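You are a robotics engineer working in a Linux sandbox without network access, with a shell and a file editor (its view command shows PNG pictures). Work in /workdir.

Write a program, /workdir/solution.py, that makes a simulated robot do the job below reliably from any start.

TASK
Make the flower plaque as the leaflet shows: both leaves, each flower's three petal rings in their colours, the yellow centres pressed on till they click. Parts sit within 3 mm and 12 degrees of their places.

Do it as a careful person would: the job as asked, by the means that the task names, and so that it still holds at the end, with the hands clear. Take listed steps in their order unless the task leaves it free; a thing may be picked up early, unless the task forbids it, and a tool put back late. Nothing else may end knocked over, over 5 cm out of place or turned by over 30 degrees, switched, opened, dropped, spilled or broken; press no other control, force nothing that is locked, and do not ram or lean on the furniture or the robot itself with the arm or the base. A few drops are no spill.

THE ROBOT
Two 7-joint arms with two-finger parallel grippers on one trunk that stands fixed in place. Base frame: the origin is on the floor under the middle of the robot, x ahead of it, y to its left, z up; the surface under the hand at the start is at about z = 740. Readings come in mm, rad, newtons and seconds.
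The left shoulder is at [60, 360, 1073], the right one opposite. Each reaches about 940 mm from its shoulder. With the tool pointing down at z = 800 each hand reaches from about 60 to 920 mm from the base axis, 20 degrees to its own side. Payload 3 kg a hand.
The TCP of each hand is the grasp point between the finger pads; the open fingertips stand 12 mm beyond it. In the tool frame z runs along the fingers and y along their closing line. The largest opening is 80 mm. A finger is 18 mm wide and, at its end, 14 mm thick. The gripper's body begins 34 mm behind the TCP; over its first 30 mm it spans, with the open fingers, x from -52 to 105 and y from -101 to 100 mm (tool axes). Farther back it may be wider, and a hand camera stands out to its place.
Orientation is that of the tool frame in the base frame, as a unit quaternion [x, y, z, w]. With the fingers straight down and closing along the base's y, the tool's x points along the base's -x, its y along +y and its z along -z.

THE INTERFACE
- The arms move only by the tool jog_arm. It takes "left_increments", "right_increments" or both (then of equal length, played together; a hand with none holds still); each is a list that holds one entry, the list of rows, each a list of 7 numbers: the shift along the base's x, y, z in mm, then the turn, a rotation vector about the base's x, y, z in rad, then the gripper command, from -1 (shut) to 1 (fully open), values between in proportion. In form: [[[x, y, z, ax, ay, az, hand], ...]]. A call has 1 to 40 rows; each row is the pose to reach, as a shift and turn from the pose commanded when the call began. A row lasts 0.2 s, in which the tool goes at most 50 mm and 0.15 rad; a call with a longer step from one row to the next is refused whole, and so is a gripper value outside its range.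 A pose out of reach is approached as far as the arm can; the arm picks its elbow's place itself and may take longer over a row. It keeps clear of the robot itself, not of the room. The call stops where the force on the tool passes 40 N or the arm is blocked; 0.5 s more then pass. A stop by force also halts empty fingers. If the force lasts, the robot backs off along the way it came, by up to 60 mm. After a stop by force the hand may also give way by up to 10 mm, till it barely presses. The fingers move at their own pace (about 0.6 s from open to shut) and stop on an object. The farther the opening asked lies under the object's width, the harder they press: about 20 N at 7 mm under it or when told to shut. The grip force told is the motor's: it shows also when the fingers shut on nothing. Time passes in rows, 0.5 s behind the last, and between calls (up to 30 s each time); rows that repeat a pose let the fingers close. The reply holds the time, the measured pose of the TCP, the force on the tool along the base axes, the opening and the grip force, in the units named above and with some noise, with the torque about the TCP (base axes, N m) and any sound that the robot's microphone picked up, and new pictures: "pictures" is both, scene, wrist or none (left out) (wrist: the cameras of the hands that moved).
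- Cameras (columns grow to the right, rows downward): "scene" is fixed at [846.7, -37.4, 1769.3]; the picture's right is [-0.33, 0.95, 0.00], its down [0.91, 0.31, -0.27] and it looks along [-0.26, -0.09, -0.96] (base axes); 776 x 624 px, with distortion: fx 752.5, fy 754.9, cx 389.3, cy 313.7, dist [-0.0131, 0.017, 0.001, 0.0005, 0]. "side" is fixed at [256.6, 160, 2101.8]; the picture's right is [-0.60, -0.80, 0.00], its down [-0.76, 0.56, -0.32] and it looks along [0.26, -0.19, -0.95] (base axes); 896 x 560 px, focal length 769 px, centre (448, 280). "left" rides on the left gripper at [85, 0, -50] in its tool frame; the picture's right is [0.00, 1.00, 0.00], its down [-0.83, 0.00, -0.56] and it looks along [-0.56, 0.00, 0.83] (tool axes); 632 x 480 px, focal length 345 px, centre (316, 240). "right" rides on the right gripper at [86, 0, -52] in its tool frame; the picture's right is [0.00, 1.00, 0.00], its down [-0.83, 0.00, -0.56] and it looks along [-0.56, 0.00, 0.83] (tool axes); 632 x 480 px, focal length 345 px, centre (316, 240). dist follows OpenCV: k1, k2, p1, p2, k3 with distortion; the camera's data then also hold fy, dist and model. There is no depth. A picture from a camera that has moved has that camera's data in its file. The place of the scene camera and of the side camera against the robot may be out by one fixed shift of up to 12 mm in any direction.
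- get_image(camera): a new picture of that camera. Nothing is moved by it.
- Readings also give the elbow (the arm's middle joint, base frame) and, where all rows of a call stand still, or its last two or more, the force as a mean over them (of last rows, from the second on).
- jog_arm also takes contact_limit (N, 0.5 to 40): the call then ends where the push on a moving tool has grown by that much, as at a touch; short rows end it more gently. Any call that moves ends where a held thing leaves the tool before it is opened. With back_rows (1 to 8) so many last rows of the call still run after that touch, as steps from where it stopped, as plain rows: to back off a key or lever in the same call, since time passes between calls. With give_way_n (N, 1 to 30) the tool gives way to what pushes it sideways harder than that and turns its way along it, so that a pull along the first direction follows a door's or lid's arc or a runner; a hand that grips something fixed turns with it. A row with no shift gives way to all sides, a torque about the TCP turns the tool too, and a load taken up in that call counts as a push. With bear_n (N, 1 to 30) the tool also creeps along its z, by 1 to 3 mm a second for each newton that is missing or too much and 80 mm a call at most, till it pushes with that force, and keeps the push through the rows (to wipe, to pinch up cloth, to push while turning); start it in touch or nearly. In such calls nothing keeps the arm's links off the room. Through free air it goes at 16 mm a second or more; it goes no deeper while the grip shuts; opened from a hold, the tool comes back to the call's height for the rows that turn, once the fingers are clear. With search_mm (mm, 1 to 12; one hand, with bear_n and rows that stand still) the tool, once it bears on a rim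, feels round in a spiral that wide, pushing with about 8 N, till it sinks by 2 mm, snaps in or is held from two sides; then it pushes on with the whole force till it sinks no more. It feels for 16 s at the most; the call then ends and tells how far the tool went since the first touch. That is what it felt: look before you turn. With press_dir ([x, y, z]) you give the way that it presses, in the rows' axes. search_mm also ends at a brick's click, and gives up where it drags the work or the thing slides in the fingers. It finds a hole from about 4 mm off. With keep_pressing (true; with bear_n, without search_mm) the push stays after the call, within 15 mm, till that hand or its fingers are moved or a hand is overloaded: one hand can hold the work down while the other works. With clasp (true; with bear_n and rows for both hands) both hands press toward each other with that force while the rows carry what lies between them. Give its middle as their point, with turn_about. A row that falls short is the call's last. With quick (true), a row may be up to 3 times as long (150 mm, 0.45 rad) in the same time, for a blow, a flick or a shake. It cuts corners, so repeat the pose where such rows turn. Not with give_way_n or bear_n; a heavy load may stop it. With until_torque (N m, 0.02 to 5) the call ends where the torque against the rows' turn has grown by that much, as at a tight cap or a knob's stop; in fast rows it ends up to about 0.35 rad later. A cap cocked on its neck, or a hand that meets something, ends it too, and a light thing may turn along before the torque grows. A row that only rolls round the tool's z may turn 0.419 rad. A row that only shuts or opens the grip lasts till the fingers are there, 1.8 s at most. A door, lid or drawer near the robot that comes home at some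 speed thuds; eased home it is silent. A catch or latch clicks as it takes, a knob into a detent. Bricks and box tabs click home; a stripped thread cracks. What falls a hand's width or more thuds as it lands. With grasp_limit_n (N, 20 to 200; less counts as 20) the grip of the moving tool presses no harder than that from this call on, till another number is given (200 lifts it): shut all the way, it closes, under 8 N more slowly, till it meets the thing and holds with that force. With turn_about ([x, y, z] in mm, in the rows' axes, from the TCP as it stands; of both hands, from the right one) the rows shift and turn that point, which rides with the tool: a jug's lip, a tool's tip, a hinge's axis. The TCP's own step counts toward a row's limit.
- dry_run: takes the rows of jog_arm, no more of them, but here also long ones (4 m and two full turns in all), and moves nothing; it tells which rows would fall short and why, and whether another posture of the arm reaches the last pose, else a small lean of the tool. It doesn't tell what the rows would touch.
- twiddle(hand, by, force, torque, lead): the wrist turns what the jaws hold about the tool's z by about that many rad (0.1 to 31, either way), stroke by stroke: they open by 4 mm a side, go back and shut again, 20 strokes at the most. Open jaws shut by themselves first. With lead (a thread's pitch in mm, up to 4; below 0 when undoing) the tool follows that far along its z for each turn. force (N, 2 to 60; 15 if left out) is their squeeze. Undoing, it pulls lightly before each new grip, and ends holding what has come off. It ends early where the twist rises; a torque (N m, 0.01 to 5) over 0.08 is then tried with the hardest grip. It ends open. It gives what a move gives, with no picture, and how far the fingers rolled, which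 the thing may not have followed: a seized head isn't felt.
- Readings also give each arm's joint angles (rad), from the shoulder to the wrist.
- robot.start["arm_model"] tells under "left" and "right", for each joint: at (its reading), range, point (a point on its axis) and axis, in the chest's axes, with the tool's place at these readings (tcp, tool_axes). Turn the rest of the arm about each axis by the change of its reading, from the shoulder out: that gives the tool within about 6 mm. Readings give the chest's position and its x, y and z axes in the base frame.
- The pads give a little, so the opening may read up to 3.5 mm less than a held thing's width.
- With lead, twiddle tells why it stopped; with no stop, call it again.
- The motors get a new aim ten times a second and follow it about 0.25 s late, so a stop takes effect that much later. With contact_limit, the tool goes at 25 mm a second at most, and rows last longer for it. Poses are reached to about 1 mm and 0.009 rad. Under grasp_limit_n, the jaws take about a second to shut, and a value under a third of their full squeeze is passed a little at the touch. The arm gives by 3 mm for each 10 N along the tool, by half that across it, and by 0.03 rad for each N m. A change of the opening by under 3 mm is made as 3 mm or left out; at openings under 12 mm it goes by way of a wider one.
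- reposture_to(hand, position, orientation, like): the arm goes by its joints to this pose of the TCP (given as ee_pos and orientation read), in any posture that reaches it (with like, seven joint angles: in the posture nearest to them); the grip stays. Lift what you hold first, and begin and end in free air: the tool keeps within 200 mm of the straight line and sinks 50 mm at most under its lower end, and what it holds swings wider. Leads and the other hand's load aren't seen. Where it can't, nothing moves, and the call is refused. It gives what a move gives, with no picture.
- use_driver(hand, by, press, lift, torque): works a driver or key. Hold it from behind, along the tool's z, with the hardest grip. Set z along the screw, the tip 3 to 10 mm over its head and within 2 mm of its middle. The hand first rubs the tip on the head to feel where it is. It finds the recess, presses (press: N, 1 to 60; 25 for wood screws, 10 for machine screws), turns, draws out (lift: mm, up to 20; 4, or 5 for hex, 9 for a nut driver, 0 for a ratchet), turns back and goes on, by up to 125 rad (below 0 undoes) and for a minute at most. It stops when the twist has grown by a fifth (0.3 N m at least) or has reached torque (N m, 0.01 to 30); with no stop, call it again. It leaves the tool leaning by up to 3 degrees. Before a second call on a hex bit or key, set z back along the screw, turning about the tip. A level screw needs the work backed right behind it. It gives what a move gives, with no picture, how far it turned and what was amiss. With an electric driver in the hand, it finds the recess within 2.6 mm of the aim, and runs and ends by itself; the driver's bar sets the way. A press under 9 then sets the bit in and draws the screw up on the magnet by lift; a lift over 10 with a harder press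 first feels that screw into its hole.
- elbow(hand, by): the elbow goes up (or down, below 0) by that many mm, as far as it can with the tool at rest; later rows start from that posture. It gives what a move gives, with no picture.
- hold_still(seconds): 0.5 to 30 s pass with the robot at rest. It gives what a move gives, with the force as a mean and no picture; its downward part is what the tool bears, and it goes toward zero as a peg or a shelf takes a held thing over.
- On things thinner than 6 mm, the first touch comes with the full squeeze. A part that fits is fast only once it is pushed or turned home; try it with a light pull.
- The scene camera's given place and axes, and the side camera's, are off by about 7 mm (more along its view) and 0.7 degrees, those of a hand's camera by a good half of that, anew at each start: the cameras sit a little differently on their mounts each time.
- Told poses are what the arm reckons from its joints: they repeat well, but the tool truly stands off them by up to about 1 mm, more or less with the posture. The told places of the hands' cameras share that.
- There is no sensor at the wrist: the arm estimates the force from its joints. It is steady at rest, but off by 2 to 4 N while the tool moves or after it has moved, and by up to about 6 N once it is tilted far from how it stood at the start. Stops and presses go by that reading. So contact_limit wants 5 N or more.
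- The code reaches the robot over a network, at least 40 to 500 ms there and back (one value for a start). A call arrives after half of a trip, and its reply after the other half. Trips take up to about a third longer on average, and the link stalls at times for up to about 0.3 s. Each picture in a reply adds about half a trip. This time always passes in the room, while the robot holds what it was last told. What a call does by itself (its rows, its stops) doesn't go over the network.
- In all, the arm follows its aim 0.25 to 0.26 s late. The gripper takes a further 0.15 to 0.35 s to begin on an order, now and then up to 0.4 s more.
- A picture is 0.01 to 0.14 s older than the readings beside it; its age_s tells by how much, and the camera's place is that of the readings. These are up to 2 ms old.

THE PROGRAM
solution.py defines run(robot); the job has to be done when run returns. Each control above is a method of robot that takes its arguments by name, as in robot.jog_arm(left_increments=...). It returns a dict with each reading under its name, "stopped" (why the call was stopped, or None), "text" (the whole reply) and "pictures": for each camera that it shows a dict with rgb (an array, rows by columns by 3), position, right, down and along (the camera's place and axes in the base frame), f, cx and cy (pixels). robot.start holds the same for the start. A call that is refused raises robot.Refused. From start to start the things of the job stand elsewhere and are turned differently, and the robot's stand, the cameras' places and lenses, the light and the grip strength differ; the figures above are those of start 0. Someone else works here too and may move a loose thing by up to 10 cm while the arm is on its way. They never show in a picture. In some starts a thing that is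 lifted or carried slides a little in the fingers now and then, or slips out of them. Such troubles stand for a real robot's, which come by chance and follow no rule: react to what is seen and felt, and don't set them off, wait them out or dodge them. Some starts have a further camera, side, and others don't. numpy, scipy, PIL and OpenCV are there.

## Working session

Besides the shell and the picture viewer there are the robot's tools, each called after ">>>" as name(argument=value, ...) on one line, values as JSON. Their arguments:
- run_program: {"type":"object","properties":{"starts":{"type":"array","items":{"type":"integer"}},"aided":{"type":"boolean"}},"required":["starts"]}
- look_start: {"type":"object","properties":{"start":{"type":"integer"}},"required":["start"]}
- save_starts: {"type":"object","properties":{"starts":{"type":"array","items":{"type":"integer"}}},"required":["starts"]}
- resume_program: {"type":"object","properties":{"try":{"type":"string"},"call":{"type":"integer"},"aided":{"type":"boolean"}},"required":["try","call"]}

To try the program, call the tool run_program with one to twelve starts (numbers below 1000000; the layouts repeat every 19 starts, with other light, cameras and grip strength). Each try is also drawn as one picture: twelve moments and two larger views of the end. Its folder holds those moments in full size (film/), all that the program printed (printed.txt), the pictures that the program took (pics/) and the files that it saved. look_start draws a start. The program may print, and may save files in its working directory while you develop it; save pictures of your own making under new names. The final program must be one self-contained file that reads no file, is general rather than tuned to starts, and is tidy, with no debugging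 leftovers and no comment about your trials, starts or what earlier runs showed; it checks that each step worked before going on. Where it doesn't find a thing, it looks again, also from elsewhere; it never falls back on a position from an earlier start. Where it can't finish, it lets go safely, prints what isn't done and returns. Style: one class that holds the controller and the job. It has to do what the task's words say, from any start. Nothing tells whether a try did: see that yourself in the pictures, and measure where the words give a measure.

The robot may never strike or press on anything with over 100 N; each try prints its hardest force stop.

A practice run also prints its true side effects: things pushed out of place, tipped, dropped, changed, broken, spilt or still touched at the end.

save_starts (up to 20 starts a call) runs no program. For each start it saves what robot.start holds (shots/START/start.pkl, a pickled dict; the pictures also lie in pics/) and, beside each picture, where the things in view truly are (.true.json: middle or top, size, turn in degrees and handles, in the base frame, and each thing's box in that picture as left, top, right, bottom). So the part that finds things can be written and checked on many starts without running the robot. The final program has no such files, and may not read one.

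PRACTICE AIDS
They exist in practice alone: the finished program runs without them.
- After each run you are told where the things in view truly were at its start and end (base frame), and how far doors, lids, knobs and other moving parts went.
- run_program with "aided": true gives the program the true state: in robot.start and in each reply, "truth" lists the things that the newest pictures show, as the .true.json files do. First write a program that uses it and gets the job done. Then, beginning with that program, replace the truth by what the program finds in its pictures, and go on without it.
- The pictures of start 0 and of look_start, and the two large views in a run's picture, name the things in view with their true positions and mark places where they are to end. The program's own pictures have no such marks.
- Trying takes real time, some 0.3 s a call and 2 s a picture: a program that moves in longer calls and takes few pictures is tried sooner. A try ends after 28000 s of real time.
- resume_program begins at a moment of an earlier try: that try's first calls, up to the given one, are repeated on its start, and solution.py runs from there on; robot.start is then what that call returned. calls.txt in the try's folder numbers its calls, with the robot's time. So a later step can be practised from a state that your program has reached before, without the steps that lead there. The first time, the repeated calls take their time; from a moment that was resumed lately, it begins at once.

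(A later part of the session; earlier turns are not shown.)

```bash
cd /workdir/dev; cat src/p1.py src/p2.py
```

```text
"""Makes the flower plaque: two leaves, then the petal rings by size, then the three yellow centres.

Lengths are in mm and angles in degrees, unless a name says otherwise. A pose is a 4 x 4 matrix.
"""
from functools import lru_cache
from itertools import product, takewhile
from types import SimpleNamespace as Record

import cv2
import numpy as np
from scipy.interpolate import CubicSpline
from scipy.ndimage import center_of_mass
from scipy.optimize import least_squares
from scipy.spatial import cKDTree
from scipy.spatial.transform import Rotation

# ---------------------------------------------------------------------------------------------- the kit
# Plaque frame: origin in the middle of its top, x from the eyelet to the square end, z up. The plaque has some
# play between its rails; the board's frame is that of the plaque as it is first found.
STITCH_LINE = np.array([[118, -49], [118, 49], [-95.85, 49], [-118, 26.9], [-118, -26.9], [-95.85, -49]])
PLAQUE_HALF = np.array([125, 56])
BOARD_MIDDLE, BOARD_HALF = np.array([0, 12]), np.array([320, 140])
BOARD_TOP, TABLE_TOP, RAIL_TOP = -12, -20, -4
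RAILS = [(-77, 105), (-33, 105), (33, 105), (77, 105)]
EASEL_FOOT = 182
POSTS = [(-66, -14), (6, 18), (80, -14)]
POST_HEIGHT, PIN_HEIGHT = 22, 4.5

# The leaflet: where each leaf lies and points, each flower's colours from large to small, and its turn.
LEAF_PLACES = [(-54, 30.5, 165), (16, -32, 188)]
FLOWER_COLOURS = [('pink', 'cream', 'purple'), ('cream', 'purple', 'pink'), ('purple', 'pink', 'cream')]
FLOWER_TURNS = [0, 11, 22]
RINGS = ('large', 'medium', 'small')

# A part's frame: origin in the middle of its underside, x along a petal or toward the leaf's tip.
HUB_RADIUS, HUB_HEIGHT, HOLE_RADIUS = 8.0, 5.0, 2.55
PETAL_RIMS = {
    'large': [[8.02, 3.65, 4.1], [10.71, 5.42, 4.95], [14.7, 8.0, 6.55], [19.44, 9.96, 8.6],
              [24.74, 8.36, 10.6], [27.74, 3.05, 11.2], [28.12, 0, 10.9]],
    'medium': [[5.99, 1.16, 3.2], [8.98, 3.69, 4.6], [12.49, 6.38, 6.4], [15.9, 7.8, 8.2],
               [19.25, 6.94, 9.8], [21.36, 3.5, 10.45], [22.07, 0, 10.15]],
    'small': [[7.32, 1.01, 3.45], [8.86, 3.34, 4.7], [10.98, 5.17, 6.05], [12.92, 5.94, 7.25],
              [14.9, 5.16, 8.15], [16.2, 2.54, 8.3], [16.61, 0, 7.95]]}
LEAF_HALF_WIDTHS = [0, 3.2, 6.35, 7.75, 9.15, 10.45, 11.75, 12.25, 12.55, 13.2, 13.85, 13.75, 13.6, 13.8, 13.95, 13.45,
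                    12.9, 12.7, 12.55, 11.75, 10.95, 10.5, 10.0, 9.05, 7.95, 7.35, 6.6, 5.4, 4.45, 3.45, 2.5, 0.7, 0]
RADIUS = {'large': 28, 'medium': 22, 'small': 16.6, 'centre': 7.05, 'leaf': 32}
WIDTH = {'large': 52, 'medium': 41, 'small': 31, 'centre': 14, 'leaf': 28}
HEIGHT = {'large': 11, 'medium': 10.3, 'small': 8.3, 'centre': 14.2, 'leaf': 2}

# -------------------------------------------------------------------------------------------- the robot
HANDS = ('left', 'right')
SIDE = {'left': 1, 'right': -1}
FINGERS_DOWN = np.diag([-1.0, 1.0, -1.0])
UP = np.array([0, 0, 1.0])
FINGERTIP = 12
TRAVEL_HEIGHT = 68
GRIP_OPENING = {'large': 43, 'medium': 32, 'small': 22, 'centre': 0, 'leaf': 24}
# Shifts of the aim, in the tool's frame, for one try after another at a post or at the pins.
AIMS = [(0, 0), (0, 0), (1.1, 0), (-1.1, 0), (0, 1), (0, -1), (2.2, 0), (-2.2, 0)]


# --------------------------------------------------------------------------------------------- geometry
def frame(place=(0, 0, 0), axes=np.eye(3)):
    pose = np.eye(4)
    pose[:3, :3], pose[:3, 3] = axes, place
    return pose


def turn(axis, angle):
    c, s = np.cos(np.radians(angle)), np.sin(np.radians(angle))
    return np.roll([[1, 0, 0], [0, c, -s], [0, s, c]], 'xyz'.index(axis), (0, 1))


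def tool_axes(yaw, pitch=0):
    """Fingers down; at yaw 0 the camera is on the robot's side, and a positive pitch raises it."""
    return turn('z', yaw) @ turn('y', pitch) @ FINGERS_DOWN


def spin(rotvec):
    return cv2.Rodrigues(np.array(rotvec, float))[0]


def rotvec(axes):
    return Rotation.from_matrix(axes).as_rotvec()


def rotvec_between(start, end):
    """The smallest turn that takes one direction to another."""
    axis = np.cross(start, end)
    return (unit(axis) if norm(axis) > 1e-6 else np.array([0, 1, 0])) * np.arctan2(norm(axis), start @ end)


def carry(pose, points):
    return np.asarray(points, float) @ pose[:3, :3].T + pose[:3, 3]


def inverse(pose):
    return frame(-pose[:3, 3] @ pose[:3, :3], pose[:3, :3].T)


def shifted(pose, by):
    return frame(pose[:3, 3] + by, pose[:3, :3])


def nudged(pose, step):
    """The pose shifted by step[:3] and turned about its origin by step[3:] (rad), in its parent's axes."""
    return frame(pose[:3, 3] + step[:3], spin(step[3:]) @ pose[:3, :3])


def difference(pose, other):
    """The step that nudges other to pose."""
    return np.r_[pose[:3, 3] - other[:3, 3], rotvec(pose[:3, :3] @ other[:3, :3].T)]


def norm(vectors):
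    return np.linalg.norm(vectors, axis=-1)


def unit(vectors):
    return vectors / (norm(vectors)[..., None] + 1e-12)


def wrap(angle, period=360):
    return (angle + period / 2) % period - period / 2


def heading(axes):
    """The turn about z that is left when the tilt of these axes is taken out."""
    return np.degrees(np.arctan2(axes[..., 1, 0] - axes[..., 0, 1], axes[..., 0, 0] + axes[..., 1, 1]))


def tilt(axes):
    return np.degrees(np.arccos(np.clip(axes[..., 2, 2], -1, 1)))


def levelled(pose):
    return frame(pose[:3, 3], turn('z', heading(pose)))


def stiffness(*spreads):
    """Inverse covariance of a pose, from its spreads along (mm) and about (degrees) the three axes."""
    return np.diag(1 / np.r_[spreads[:3], np.radians(spreads[3:])] ** 2)


def project(view, points):
    local = (np.asarray(points, float) - view.camera[:3, 3]) @ view.camera[:3, :3]
    return view.middle + view.focal * local[..., :2] / np.maximum(local[..., 2:], 1)


def rays(view, pixels):
    local = (np.asarray(pixels, float) - view.middle) / view.focal
    return np.concatenate([local, np.ones_like(local[..., :1])], -1) @ view.camera[:3, :3].T


def on_level(view, pixels, z):
    """Where the rays through these pixels meet the level plane at height z."""
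    ray = rays(view, pixels)
    return view.camera[:3, 3] + ray * (z - view.camera[2, 3]) / np.minimum(ray[..., 2:], -0.05)


def sample(image, pixels, outside=cv2.BORDER_REPLICATE):
    pixels = np.asarray(pixels, np.float32)
    values = cv2.remap(image, pixels.reshape(-1, pixels.shape[-2], 2), None, cv2.INTER_LINEAR, borderMode=outside)
    return values.reshape(pixels.shape[:-1] + image.shape[2:])


def disc(size):
    return cv2.getStructuringElement(cv2.MORPH_ELLIPSE, (size, size))


def grid(xs, ys, z=0):
    x, y = np.meshgrid(xs, ys)
    return np.stack([x, y, np.full(x.shape, z)], -1).astype(float)


# ------------------------------------------------------------------------------------ seeing the plaque
def stitches():
    """The stitches round the plaque's border, without those that a corner or the eyelet cuts."""
    corners = np.vstack([STITCH_LINE, STITCH_LINE[:1]])
    ends = np.r_[0, np.cumsum(norm(np.diff(corners, axis=0)))]
    lengths = np.delete(0.72 + 6.0005 * np.arange(107), [0, 16, 53, 57, 61, 62, 66, 67, 71])
    return np.c_[np.interp(lengths, ends, corners[:, 0]), np.interp(lengths, ends, corners[:, 1]), 0 * lengths]


STITCHES = stitches()


def stitch_pixels(view):
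    """The middles of the small pale marks on warm ground in a picture."""
    red, blue = view.image[..., 0], view.image[..., 2]
    ground = cv2.morphologyEx(blue, cv2.MORPH_OPEN, disc(9))
    rise = blue - ground
    peak = cv2.dilate(rise, disc(9))
    warm = cv2.blur(red, (9, 9)) > 1.15 * cv2.blur(blue, (9, 9))
    crest = np.maximum(rise - 0.68 * peak, 0) * ((peak > 0.17 * ground) & (peak > 9) & warm)
    count, labels = cv2.connectedComponents((crest > 0).astype(np.uint8))
    return np.reshape(center_of_mass(crest, labels, np.arange(1, count)), (-1, 2))[:, ::-1]


def spot_plaque(view, z):
    """A rough pose of the plaque: the orange slab of its size with the grey board round it."""
    step = 3
    ground = grid(np.arange(300, 1000, step), np.arange(-650, 500, step), z)
    warmth = np.log((view.image[..., 0] + 5) / (view.image[..., 2] + 5))
    inside = sample(np.ones_like(warmth), project(view, ground), cv2.BORDER_CONSTANT) > 0.99
    warmth = sample(warmth, project(view, ground))
    warmth = np.where(inside, np.clip(warmth, *np.percentile(warmth[inside], [8, 99])), np.median(warmth[inside]))
    offsets = grid(*[np.arange(-56, 57) * step] * 2)
    best = Record(score=-np.inf)
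    for yaw in range(-130, -49, 4):
        beyond = (np.abs(offsets @ turn('z', yaw))[..., :2] - PLAQUE_HALF).max(-1)
        slab, rim = beyond < -4, (beyond > 6) & (beyond < 26)
        scores = cv2.filter2D(warmth.astype(np.float32), -1, slab / slab.sum() - rim / rim.sum())
        if scores.max() > best.score:
            place = ground.reshape(-1, 3)[scores.argmax()]
            best = Record(score=scores.max(), pose=frame(place, turn('z', yaw)))
    return best.pose if best.score > 0.25 else None


def align_stitches(view, marks, plaque):
    """Of the poses within 2 cm of a rough one, that which lays the most stitches on marks."""
    best = Record(votes=-1)
    for rise in np.arange(-13.5, 13.6, 1.5):
        level = shifted(plaque, UP * rise)
        flat = carry(inverse(level), on_level(view, marks, level[2, 3]))[:, :2]
        flat = flat[(np.abs(flat) < PLAQUE_HALF + 25).all(1)]
        for yaw in np.arange(-3.5, 3.6, 0.5):
            offsets = (flat[:, None] - (STITCHES @ turn('z', yaw).T)[:, :2]).reshape(-1, 2)
            cells = np.round(offsets[np.abs(offsets).max(1) < 24] + 24).astype(int)
            votes = np.bincount(cells[:, 1] * 49 + cells[:, 0], minlength=49 * 49).reshape(49, 49)
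            votes = cv2.GaussianBlur(votes.astype(np.float32), (3, 3), 0.8)
            if votes.max() > best.votes:
                y, x = divmod(votes.argmax(), 49)
                best = Record(votes=votes.max(), pose=level @ frame((x - 24, y - 24, 0), turn('z', yaw)))
    return best.pose


def fit_plaque(view, plaque, rough=False):
    """The plaque's pose from its stitches in one picture, or None. Unless rough, it starts within 2 mm."""
    marks = stitch_pixels(view)
    if len(marks) < 14:
        return None
    start = plaque = align_stitches(view, marks, plaque) if rough else plaque
    weights = np.zeros(6) if rough else np.array([0.25, 0.25, 0.6, 140, 140, 30])
    for reach in (2.6, 1.2, 0.6):
        points = carry(plaque, STITCHES)
        gaps, nearest = cKDTree(marks).query(project(view, points))
        near = gaps * norm(points - view.camera[:3, 3]) / view.focal < reach
        if near.sum() < (40 if rough else 12):
            return None

        def errors(step):
            missed = project(view, carry(nudged(start, step), STITCHES[near])) - marks[nearest[near]]
            return np.r_[missed.ravel(), step * weights]

        plaque = nudged(start, least_squares(errors, np.zeros(6), loss='soft_l1', f_scale=0.2).x)
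    return plaque


def fit_mount(views, sightings, mount, plaque, plaque_known):
    """The camera's pose on its hand, and the plaque's, that make all sightings of the plaque agree."""
    in_camera = [inverse(view.camera) @ seen for view, seen in zip(views, sightings)]
    plaque_weights = [2, 2, 2, 500, 500, 500] if plaque_known else [0, 0, 0.1, 200, 200, 0]

    def errors(steps):
        camera, place = nudged(mount, steps[:6]), nudged(plaque, steps[6:])
        gaps = [difference(view.tool @ camera @ seen, place) * [4, 4, 4, 600, 600, 1000]
                for view, seen in zip(views, in_camera)]
        return np.r_[np.ravel(gaps), steps[:6] * [0.2, 0.2, 0.2, 100, 100, 100], steps[6:] * plaque_weights]

    steps = least_squares(errors, np.zeros(12), loss='soft_l1', f_scale=2).x
    return nudged(mount, steps[:6]), nudged(plaque, steps[6:])
```

```bash
cd /workdir/dev; cat src/p3.py src/p4.py
```

```text
# ------------------------------------------------------------------------------------- seeing the parts
def circle(radius, z, count, x=0):
    """Points and tangents of a level circle."""
    angles = np.arange(count) * 2 * np.pi / count
    outward = np.c_[np.cos(angles), np.sin(angles), 0 * angles]
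    return radius * outward + (x, 0, z), np.cross(UP, outward)


def joined(*curves):
    return tuple(np.concatenate(lists) for lists in zip(*curves))


@lru_cache
def rim(kind):
    """Points and tangents along the upper edge of a leaf, or of a ring's six petals."""
    if kind == 'leaf':
        half = np.c_[np.arange(-32, 33, 2), LEAF_HALF_WIDTHS, np.full(33, HEIGHT['leaf'])]
        points, tangents = half[1:-1], unit(half[2:] - half[:-2])
        return joined((points, tangents), (points * (1, -1, 1), tangents * (-1, 1, 1)))
    half = np.array(PETAL_RIMS[kind])
    curve = CubicSpline(np.linspace(0, 1, 13), np.vstack([half, half[-2::-1] * (1, -1, 1)]))
    steps = np.linspace(0.02, 0.98, 25)
    steps = steps[norm(curve(steps)[:, :2]) > HUB_RADIUS + 0.8]
    return joined(*[(curve(steps) @ turn('z', a).T, unit(curve(steps, 1)) @ turn('z', a).T) for a in range(0, 360, 60)])


def centre_outline(eye):
    """The edges that a flower centre shows: a cylinder with a hole below and a chamfer above."""
    radius, height, shoulder, top_radius = RADIUS['centre'], HEIGHT['centre'], 11.3, 5.5
    outward, tangents = circle(1, 0, 32)
    foot, waist, top = (outward * r + UP * z for r, z in ((radius, 0.7), (radius, shoulder), (top_radius, height)))
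    wall_seen = ((eye - foot) * outward).sum(1) > 0
    chamfer_seen = ((eye - top) * (outward * (height - shoulder) + UP * (radius - top_radius))).sum(1) > 0
    curves = [(points[seen], tangents[seen]) for points, seen in (
        (foot, wall_seen | (eye[2] < 0)), (waist, wall_seen != chamfer_seen), (top, chamfer_seen | (eye[2] > height)))]
    if eye[2] < -0.3 * norm(eye):
        curves.append(circle(3, 0.7, 12))
    if norm(eye[:2]) > 0.25 * norm(eye):
        for side in -1, 1:
            angle = np.arctan2(eye[1], eye[0]) + side * np.arccos(radius / norm(eye[:2]))
            line = np.outer(np.linspace(1, shoulder - 1, 8), UP) + radius * np.array([np.cos(angle), np.sin(angle), 0])
            curves.append((line, np.tile(UP, (8, 1))))
    return joined(*curves)


def outline(kind, eye):
    """Points and tangents of the edges that a part shows to an eye, all in the part's frame."""
    if kind == 'centre':
        return centre_outline(eye)
    if kind == 'leaf':
        return joined(rim(kind), circle(2.1, HEIGHT['leaf'], 8, -13), circle(2.1, HEIGHT['leaf'], 8, 13))
    face = HUB_HEIGHT * (eye[2] > 0)
    return joined(rim(kind), circle(HUB_RADIUS, face, 30), circle(HOLE_RADIUS, face, 12))


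def in_sight(view, points):
    """Which points lie in the picture and not behind a finger."""
    pixels = project(view, points)
    seen = ((pixels > 3) & (pixels < np.array(view.image.shape[1::-1]) - 4)).all(-1)
    eye, ends = carry(inverse(view.tool), view.camera[:3, 3]), carry(inverse(view.tool), points)
    for side in -1, 1:
        box = np.array([[-11, side * (view.jaws / 2 - 0.3), -45], [11, side * (view.jaws / 2 + 26), 13.5]])
        first, second = ((corner - eye) / (ends - eye + 1e-9) for corner in box)
        seen &= np.minimum(first, second).max(-1) > np.minimum(np.maximum(first, second).min(-1), 1)
    return seen


def find_edges(view, pixels, normals, reach):
    """For each pixel the offset along its normal to the likeliest edge within reach, and that edge's contrast."""
    offsets = np.arange(-round(reach) - 2, round(reach) + 2.1, 0.5)
    across = normals[:, ::-1] * (1, -1)
    line = pixels[:, None] + offsets[:, None] * normals[:, None]
    light = np.mean([sample(view.image, line + k * across[:, None]) ** 2 for k in (-1, 0, 1)], 0)
    level = np.sqrt(light.mean((1, 2)))[:, None] + 4
    slope, offsets = norm(light[:, 2:] - light[:, :-2]) / (4 * level ** 1.5), offsets[2:-2]
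    before, middle, after = slope[:, :-2], slope[:, 1:-1], slope[:, 2:]
    merit = np.sqrt(middle) * ((middle >= before) & (middle >= after)) * np.exp(-0.5 * (offsets / reach) ** 2)
    best = np.arange(len(pixels)), merit.argmax(1)
    fraction = 0.25 * (before - after)[best] / np.minimum((before - 2 * middle + after)[best], -1e-4)
    return offsets[best[1]] + np.clip(fraction, -0.5, 0.5), middle[best] * (merit[best] > 0)


def edge_errors(kind, view, pose, reach):
    """How far (mm) the picture's edges lie off the outline, how that changes with the pose, and their clearness."""
    points, tangents = outline(kind, carry(inverse(pose), view.camera[:3, 3]))
    points, tangents = carry(pose, points), tangents @ pose[:3, :3].T
    seen = in_sight(view, points)
    if seen.sum() < 8:
        return np.zeros(0), np.zeros((0, 6)), np.zeros(0), 0.0
    points, tangents = points[seen], tangents[seen]
    outward = unit(np.cross(tangents, points - view.camera[:3, 3]))
    pixels = project(view, points)
    normals = unit(project(view, points + 0.01 * tangents) - pixels)[:, ::-1] * (1, -1)
    scale = ((project(view, points + 0.01 * outward) - pixels) * normals).sum(1) * 100
    offsets, contrast = find_edges(view, pixels, normals, max(1.2, reach * np.median(np.abs(scale))))
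    slopes = np.c_[outward, np.cross(points - pose[:3, 3], outward)]
    return offsets / scale, slopes, np.clip((contrast - 0.1) / 0.35, 0, 1), seen.mean()


def fit_part(kind, views, pose, firmness, expected=None, reaches=(2.5, 1.8, 1.2, 0.8, 0.6, 0.5)):
    """Draws a part's outline onto the edges in the views, held to the expected pose by the given stiffness.

    The match is the share of the visible outline that then lies on an edge.
    """
    expected = pose if expected is None else expected
    for reach in reaches:
        errors, slopes, clearness = joined(*[edge_errors(kind, view, pose, reach)[:3] for view in views])
        step = np.zeros(6)
        for _ in range(3):
            weights = clearness / (1 + ((errors - slopes @ step) / (0.45 * reach)) ** 2) / 0.5 ** 2
            step = np.linalg.solve(slopes.T * weights @ slopes + firmness,
                                   slopes.T * weights @ errors + firmness @ difference(expected, pose))
        pose = nudged(pose, step)
    last = [edge_errors(kind, view, pose, 0.5) for view in views]
    errors, _, clearness = joined(*[each[:3] for each in last])
    match = (clearness * np.exp(-0.5 * (errors / 0.35) ** 2)).sum() / max(len(errors), 1)
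    return Record(kind=kind, colour=None, pose=pose, match=match, shown=max(each[3] for each in last), views=views)


def tint(view, points):
    """Median log ratios of red and of blue to green at those of these points that are in sight."""
    colours = np.log(sample(view.image, project(view, points)[None])[0] + 4)
    seen = in_sight(view, points)
    return np.median((colours[:, ::2] - colours[:, 1:2])[seen if seen.any() else ...], 0)


def petal_colour(part):
    middles = np.array(PETAL_RIMS[part.kind])[2:5] * (1, 0.3, 1)
    points = np.concatenate([middles * (1, side, 1) @ turn('z', a) for a in range(0, 360, 60) for side in (-1, 1)])
    red, blue = np.mean([tint(view, carry(part.pose, points)) for view in part.views], 0)
    part.tint = red, blue
    if red + blue < 0.14:
        return 'cream'
    return 'purple' if blue > 0.65 * red else 'pink'


@lru_cache
def ring_templates(kind):
    """Orientations that a ring may lie in, and for each its outline about the middle of the hub's top."""
    leans = [(0, 0)] + [(lean, toward) for lean, count in ((15, 6), (28, 10), (41, 14))
                        for toward in np.arange(count) * 360 / count]
    axes = np.array([turn('z', toward) @ turn('y', lean) @ turn('z', yaw - toward)
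                     for lean, toward in leans for yaw in range(0, 60, 5)])
    points, tangents = (each[::2] for each in joined(rim(kind), circle(HUB_RADIUS, HUB_HEIGHT, 24)))
    return axes, np.float32((points - UP * HUB_HEIGHT) @ axes.swapaxes(1, 2)), np.float32(tangents @ axes.swapaxes(1, 2))


def ring_at(view, hole):
    """The ring that best explains the edges round a dark spot, taken to be the hole in its hub."""
    sight = hole - view.camera[:3, 3]
    right = unit(np.cross(sight, view.camera[:3, 1]))
    plane = np.array([right, unit(np.cross(sight, right))])
    patch = sample(view.image, project(view, hole + grid(*[np.arange(-36, 36.1, 0.5)] * 2)[..., :2] @ plane))
    dy, dx = np.gradient(np.sqrt(np.maximum(cv2.GaussianBlur(patch, (0, 0), 0.8), 0) + 4), axis=(0, 1))
    grain = np.dstack([(dx * dx - dy * dy).sum(2), 2 * (dx * dy).sum(2)]) / ((dx * dx + dy * dy).sum(2)[..., None] + 0.03)
    grain = cv2.GaussianBlur(grain.astype(np.float32), (0, 0), 1.2)
    guesses = []
    for kind in RINGS:
        axes, points, tangents = ring_templates(kind)
        nearer = 1 + points @ np.float32(sight / (sight @ sight))
        found = sample(grain, 72 + 2 * (points @ np.float32(plane.T)) / nearer[..., None])
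        x, y = np.moveaxis(unit(tangents @ np.float32(plane.T)), -1, 0)
        scores = (found[..., 0] * (y * y - x * x) - found[..., 1] * 2 * x * y).mean(1)
        guesses += [(scores[k], kind, axes[k]) for k in np.argsort(-scores)[:3]]
    guesses.sort(key=lambda guess: -guess[0])
    fits = [fit_part(kind, [view], frame(hole - HUB_HEIGHT * axes[:, 2], axes), stiffness(10, 10, 2, 15, 15, 15))
            for score, kind, axes in guesses[:4] if score > max(0.22, 0.7 * guesses[0][0])]
    return max(fits, key=lambda fit: fit.match, default=None)


def centre_at(view, middles):
    """The flower centre, standing or lying, that best fits a yellow patch whose middle is one of these."""
    stances = [np.eye(3), turn('y', 180)] + [turn('z', yaw) @ turn('y', 90) for yaw in range(0, 360, 30)]
    poses = [frame(middle - axes[:, 2] * HEIGHT['centre'] / 2, axes) for axes in stances for middle in middles]
    fits = [fit_part('centre', [view], pose, resting(1), reaches=(3, 2, 1.2, 0.8, 0.5)) for pose in poses]
    return max(fits, key=lambda fit: fit.match + 0.05 * (tilt(fit.pose) < 10))


def leaf_at(view, middles, direction):
    poses = [frame(middle, turn('z', direction + flip)) @ frame((3, 0, -HEIGHT['leaf']))
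             for flip in (0, 180) for middle in middles]
    return max((fit_part('leaf', [view], pose, resting(3, 8)) for pose in poses), key=lambda fit: fit.match)


def resting(height_spread, tilt_spread=1):
    """The stiffness that keeps a part's height and tilt as they are, and lets it slide and turn."""
    return stiffness(20, 20, height_spread, tilt_spread, tilt_spread, 30)


def blobs(mask, least, most):
    count, labels, boxes, _ = cv2.connectedComponentsWithStats(mask.astype(np.uint8))
    return [np.argwhere(labels == k) for k in range(1, count) if least <= boxes[k, 4] <= most]


def dark_spots(light, warmth):
    """The cells of each small dark spot in warm surroundings, the darkest first."""
    light = cv2.GaussianBlur(light, (0, 0), 0.6)
    around = [np.roll(light, step, (0, 1)) for step in np.round(circle(4.6, 0, 10)[0][:, :2]).astype(int)]
    depth = (np.sort(around, 0)[1] - light) * (cv2.blur(warmth, (9, 9)) > 0.15)
    spots = np.argwhere((depth > 0.2) & (depth == cv2.dilate(depth, np.ones((7, 7)))))
    for row, column in sorted(spots, key=lambda spot: -depth[tuple(spot)])[:50]:
        corner = np.maximum([row - 3, column - 3], 0)
        yield np.argwhere(depth[corner[0]:row + 4, corner[1]:column + 4] > 0.5 * depth[row, column]) + corner


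def slant(view, pose):
    """The angle between a part's axis and the line of sight."""
    return np.degrees(np.arccos(unit(view.camera[:3, 3] - pose[:3, 3]) @ pose[:3, 2]))


def middle_of(part):
    return carry(part.pose, (0, 0, HEIGHT[part.kind] / 2))


def alike(part, other):
    return (part.kind, part.colour) == (other.kind, other.colour)


def trust(part):
    """How much a sighting counts: a good match from close by counts most."""
    return part.match - min((norm(view.camera[:3, 3] - part.pose[:3, 3]) for view in part.views), default=400) / 1000


def convincing(part):
    if part.kind == 'centre':
        return part.shown > 0.9 and part.match > 0.4
    return part.shown > 0.8 and part.match > 0.55 and slant(part.views[0], part.pose) < 63


def find_parts(view, board, middle, half):
    """The parts that a view shows in a box of the board's frame."""
    ground = carry(board, grid(*[np.arange(m - h, m + h) for m, h in zip(middle, half)], BOARD_TOP + 6))
    top = np.maximum(sample(view.image, project(view, ground), cv2.BORDER_CONSTANT), 0) + 4
    red, green, blue = np.log(top).transpose(2, 0, 1)
    parts = []

    def places(cells, above):
        """Where a patch may be, if it is so far above one of the surfaces that lie about there."""
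        place = ground[cells[:, 0], cells[:, 1]].mean(0)
        if slant(view, frame(place)) > 58 or not in_sight(view, place[None])[0]:
            return []
        levels = np.unique(height_at(bare_scene(), carry(inverse(board), place) + circle(13, 0, 8)[0]))
        return [on_level(view, project(view, place), board[2, 3] + level + above) for level in levels if level <= 0]

    for cells in dark_spots((red + green) / 2, red - blue):
        for hole in np.mean(holes, 0, keepdims=True) if (holes := places(cells, HUB_HEIGHT + 1)) else []:
            if all(norm(part.pose[:2, 3] - hole[:2]) > 0.8 * RADIUS[part.kind] for part in parts):
                ring = ring_at(view, hole)
                if ring and convincing(ring):
                    ring.colour = petal_colour(ring)
                    parts.append(ring)
    yellow = np.uint8((green - blue > 0.85) & (red - green > -0.05) & (red - green < 0.6))
    for cells in blobs(cv2.morphologyEx(yellow, cv2.MORPH_OPEN, disc(7)), 80, 600):
        if middles := places(cells, RADIUS['centre']):
            parts.append(centre_at(view, middles))
    leafy = np.uint8((green - red > 0.15) & (green - blue > 0.25))
    for cells in blobs(cv2.morphologyEx(leafy, cv2.MORPH_CLOSE, disc(5)), 600, 2000):
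        if middles := places(cells, HEIGHT['leaf'] + 4):
            x, y = np.linalg.eigh(np.cov(ground[cells[:, 0], cells[:, 1], :2].T))[1][:, 1]
            parts.append(leaf_at(view, middles, np.degrees(np.arctan2(y, x))))
    return list(filter(convincing, parts))


# --------------------------------------------------------------------------------------- reach and room
def azimuth(hand, place):
    """The direction from the hand's shoulder to a place."""
    return np.degrees(np.arctan2(place[..., 1] - 360 * SIDE[hand], place[..., 0] - 60))


def wrist_turn(hand, tools):
    """How far the wrist is turned from the middle of its range."""
    return wrap(heading(tools[..., :3, :3] @ FINGERS_DOWN) - azimuth(hand, tools[..., :3, 3]) + 45 * SIDE[hand])


def spare_reach(hand, tools):
    """How much farther the arm could stretch or turn at these poses; below zero where it is out of range."""
    axis = tools[..., :3, 2]
    arm = tools[..., :3, 3] - 207 * axis - (60, 360 * SIDE[hand], 1073)
    along = (arm * axis).sum(-1)
    stretch = np.hypot(along, norm(arm - along[..., None] * axis) - 88)
    return np.min([719 - stretch, stretch - 200, 162 - np.abs(wrist_turn(hand, tools))], 0)


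def glide(hand, start, end, pace):
    """Poses for the rows from start to end; the wrist turns the way that stays within its range."""
    yaws = [wrist_turn(hand, pose) + azimuth(hand, pose[:3, 3]) - 45 * SIDE[hand] for pose in (start, end)]
    first, last = (turn('z', -yaw) @ pose[:3, :3] for yaw, pose in zip(yaws, (start, end)))
    shift, twist, lean = end[:3, 3] - start[:3, 3], yaws[1] - yaws[0], rotvec(last @ first.T)
    rows = int(max(norm(shift) / pace, (abs(np.radians(twist)) + norm(lean)) / 0.14)) + 1
    return [frame(start[:3, 3] + k * shift, turn('z', yaws[0] + k * twist) @ spin(k * lean) @ first)
            for k in np.arange(1, rows + 1) / rows]


SCENE_CORNER = np.array([-520, -400])
STAND_OFF = frame((0, 0, -55))


@lru_cache
def bare_scene():
    """The heights of table, board, rails, plaque and easel, on a 1 mm grid of the board's frame."""
    points = grid(np.arange(1040), np.arange(800))[..., :2] + SCENE_CORNER
    heights = np.full(points.shape[:2], TABLE_TOP, np.float32)
    blocks = [(BOARD_MIDDLE, BOARD_HALF, BOARD_TOP), ((0, 0), PLAQUE_HALF + 9, RAIL_TOP), ((0, 0), PLAQUE_HALF, 0)]
    for middle, half, top in blocks + [(rail, (4, 21), RAIL_TOP) for rail in RAILS]:
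        heights[(np.abs(points - middle) <= half).all(-1)] = top
    easel = np.minimum(TABLE_TOP + 1.73 * (points[..., 1] - EASEL_FOOT), 245)
    return np.where(np.abs(points[..., 0]) < 300, np.maximum(heights, easel), heights).astype(np.float32)


def height_at(heights, points):
    cells = np.clip(np.round(points[..., :2] - SCENE_CORNER).astype(int), 0, np.array(heights.shape[::-1]) - 1)
    return heights[cells[..., 1], cells[..., 0]]


def hull(kind):
    """Points that span a part."""
    if kind == 'centre':
        return np.concatenate([circle(RADIUS[kind], z, 12)[0] for z in (0, HEIGHT[kind])])
    return np.concatenate([rim(kind)[0][::2], rim(kind)[0][::4] * (1, 1, 0) if kind == 'leaf' else circle(HUB_RADIUS, 0, 12)[0]])


def scene_with(things):
    """The heights of the scene with these point sets in it, each grown a little."""
    heights = bare_scene().copy()
    for points in things:
        cover = np.zeros(heights.shape, np.uint8)
        cv2.fillConvexPoly(cover, cv2.convexHull(np.int32(np.round(points[:, :2] - SCENE_CORNER))), 1)
        heights[cover > 0] = np.maximum(heights[cover > 0], points[:, 2].max())
    return cv2.dilate(heights, np.ones((3, 3)))


@lru_cache
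def hand_points(jaws):
    """Points on the low surfaces of a hand with this opening; all but the fingertips stand a little proud."""
    fingers = [(x, y, FINGERTIP) for x in range(-9, 10, 3) for y in (-3, 0, 4, 8, 11, 14)]
    fingers += list(product((-9, 9), (-3, 5, 14), (9, 5, 0)))
    fingers += [(x, y, z) for x in (-11, 0, 11) for y, z in ((18, 2), (21, -10), (25, -22))]
    fingers = np.array(fingers) + (0, jaws / 2, 0)
    palm = [(x, y, z) for x, z in ((-16, -30), (16, -30), (-28, -56), (28, -56)) for y in range(-104, 105, 13)]
    block_and_camera = [(x, y, z) for x, z in ((-54, -34), (-40, -34), (92, -39), (110, -66)) for y in (-18, 0, 18)]
    wrist = list(product((-60, 60), (-60, 60), (-120, -220)))
    return np.concatenate([fingers, fingers * (1, -1, 1), palm, block_and_camera, wrist])


def clearance(heights, tools, jaws):
    """For tool poses in the board's frame, how far the hand stays above the scene."""
    points = hand_points(jaws) @ tools[..., :3, :3].swapaxes(-1, -2) + tools[..., None, :3, 3]
    return (points[..., 2] - height_at(heights, points)).min(-1)


def grip_poses(point, yaw, pitch, offset, depth, roll=0):
    """Tool poses that have this point between the pads: offset along their width, depth above their tips."""
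    angles = np.stack(np.broadcast_arrays(yaw, pitch, roll), -1)
    poses = np.tile(np.eye(4), (len(angles), 1, 1))
    poses[:, :3, :3] = Rotation.from_euler('ZYX', angles, degrees=True).as_matrix() @ FINGERS_DOWN
    poses[:, :3, 3] = point - poses[:, :3, 0] * offset[:, None] - poses[:, :3, 2] * (FINGERTIP - depth)[:, None]
    return poses


def combinations(*choices):
    return np.array(list(product(*choices)), float).T


@lru_cache
def grips(kind, upright):
    """Ways to hold a part: the tool's poses in the part's frame, and what speaks against each."""
    if kind == 'leaf':
        yaw, roll, depth = combinations((0, 180), (-6, -3, 0, 3, 6), (1, -0.9))
        poses = grip_poses((-5, 0, 0), yaw, 0, 0 * yaw, depth + np.abs(roll) / 12, roll)
        return poses, np.abs(roll) / 2 + 8 * (depth < 0)
    if kind in RINGS:
        yaw, pitch, offset, depth = combinations(range(0, 360, 10), range(-80, 81, 8), (-6, -3, 0, 3, 6), (2.5, 4, 6, 8))
        askew = np.abs(wrap(yaw, 60))
        wanted = 4 + 5 * np.sin(np.radians(np.abs(pitch))) * (1 - askew / 30)
        faults = askew / 20 + np.abs(pitch) / 30 + np.abs(offset) / 3 + np.maximum(wanted - depth, 0.3 * (depth - wanted))
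        return grip_poses((0, 0, HEIGHT[kind] - 0.6), yaw, pitch, offset, depth), faults
    if upright:
        yaw, pitch, offset, depth = combinations(range(0, 360, 15), range(-40, 41, 8), (-4, -2, 0, 2, 4), (1.2, 2.5))
        return grip_poses((0, 0, 9), yaw, pitch, offset, depth), np.abs(pitch) / 20 + np.abs(offset) / 4 + 2.5 - depth
    pitches = [side * pitch for side in (-1, 1) for pitch in range(46, 181, 4)]
    yaw, pitch, offset, depth = combinations(range(0, 360, 5), pitches, (-4, 0, 4), (2.5, 4))
    return grip_poses((0, 0, 6.5), yaw, pitch, offset, depth), np.abs(pitch) / 4 + np.abs(offset) / 4 + (4 - depth) / 2


def grips_from_above(part):
    """The ways to hold a part as it lies. A centre on its side may also be taken askew, only to be moved."""
    ways, faults = grips(part.kind, tilt(part.pose) < 30)
    tools = part.pose @ ways
    keep = tilt(tools) > 132
    if part.kind != 'centre' or not 30 < tilt(part.pose) < 150:
        return ways[keep], faults[keep]
    keep &= np.abs(tools[:, 2, 1]) < 0.045
    yaw, pitch, offset, depth = combinations(range(0, 360, 10), (-20, 0, 20), (-4, 0, 4), (2.5, 4))
    askew = inverse(part.pose) @ grip_poses(middle_of(part), yaw, pitch, offset, depth)
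    return np.r_[ways[keep], askew], np.r_[faults[keep], 30 + np.abs(pitch) / 10 + np.abs(offset) / 4 - depth / 2]


def leaflet_steps():
    """The parts in the leaflet's order, each with its pose on the plaque and the height of what it goes over."""
    steps = [Record(name=f'leaf {k + 1}', kind='leaf', colour=None, place=frame((x, y, 0), turn('z', yaw)),
                    peg=PIN_HEIGHT, period=360) for k, (x, y, yaw) in enumerate(LEAF_PLACES)]
    for (level, kind), k in product(enumerate(RINGS + ('centre',)), range(3)):
        colour = FLOWER_COLOURS[k][level] if kind in RINGS else None
        name = f'the {kind} {colour} ring' if colour else f'centre {k + 1}'
        place = frame((*POSTS[k], level * HUB_HEIGHT), turn('z', FLOWER_TURNS[k] + 30 * level))
        steps.append(Record(name=name, kind=kind, colour=colour, place=place, peg=POST_HEIGHT - level * HUB_HEIGHT,
                            period=60 if colour else 20))
    return steps
```

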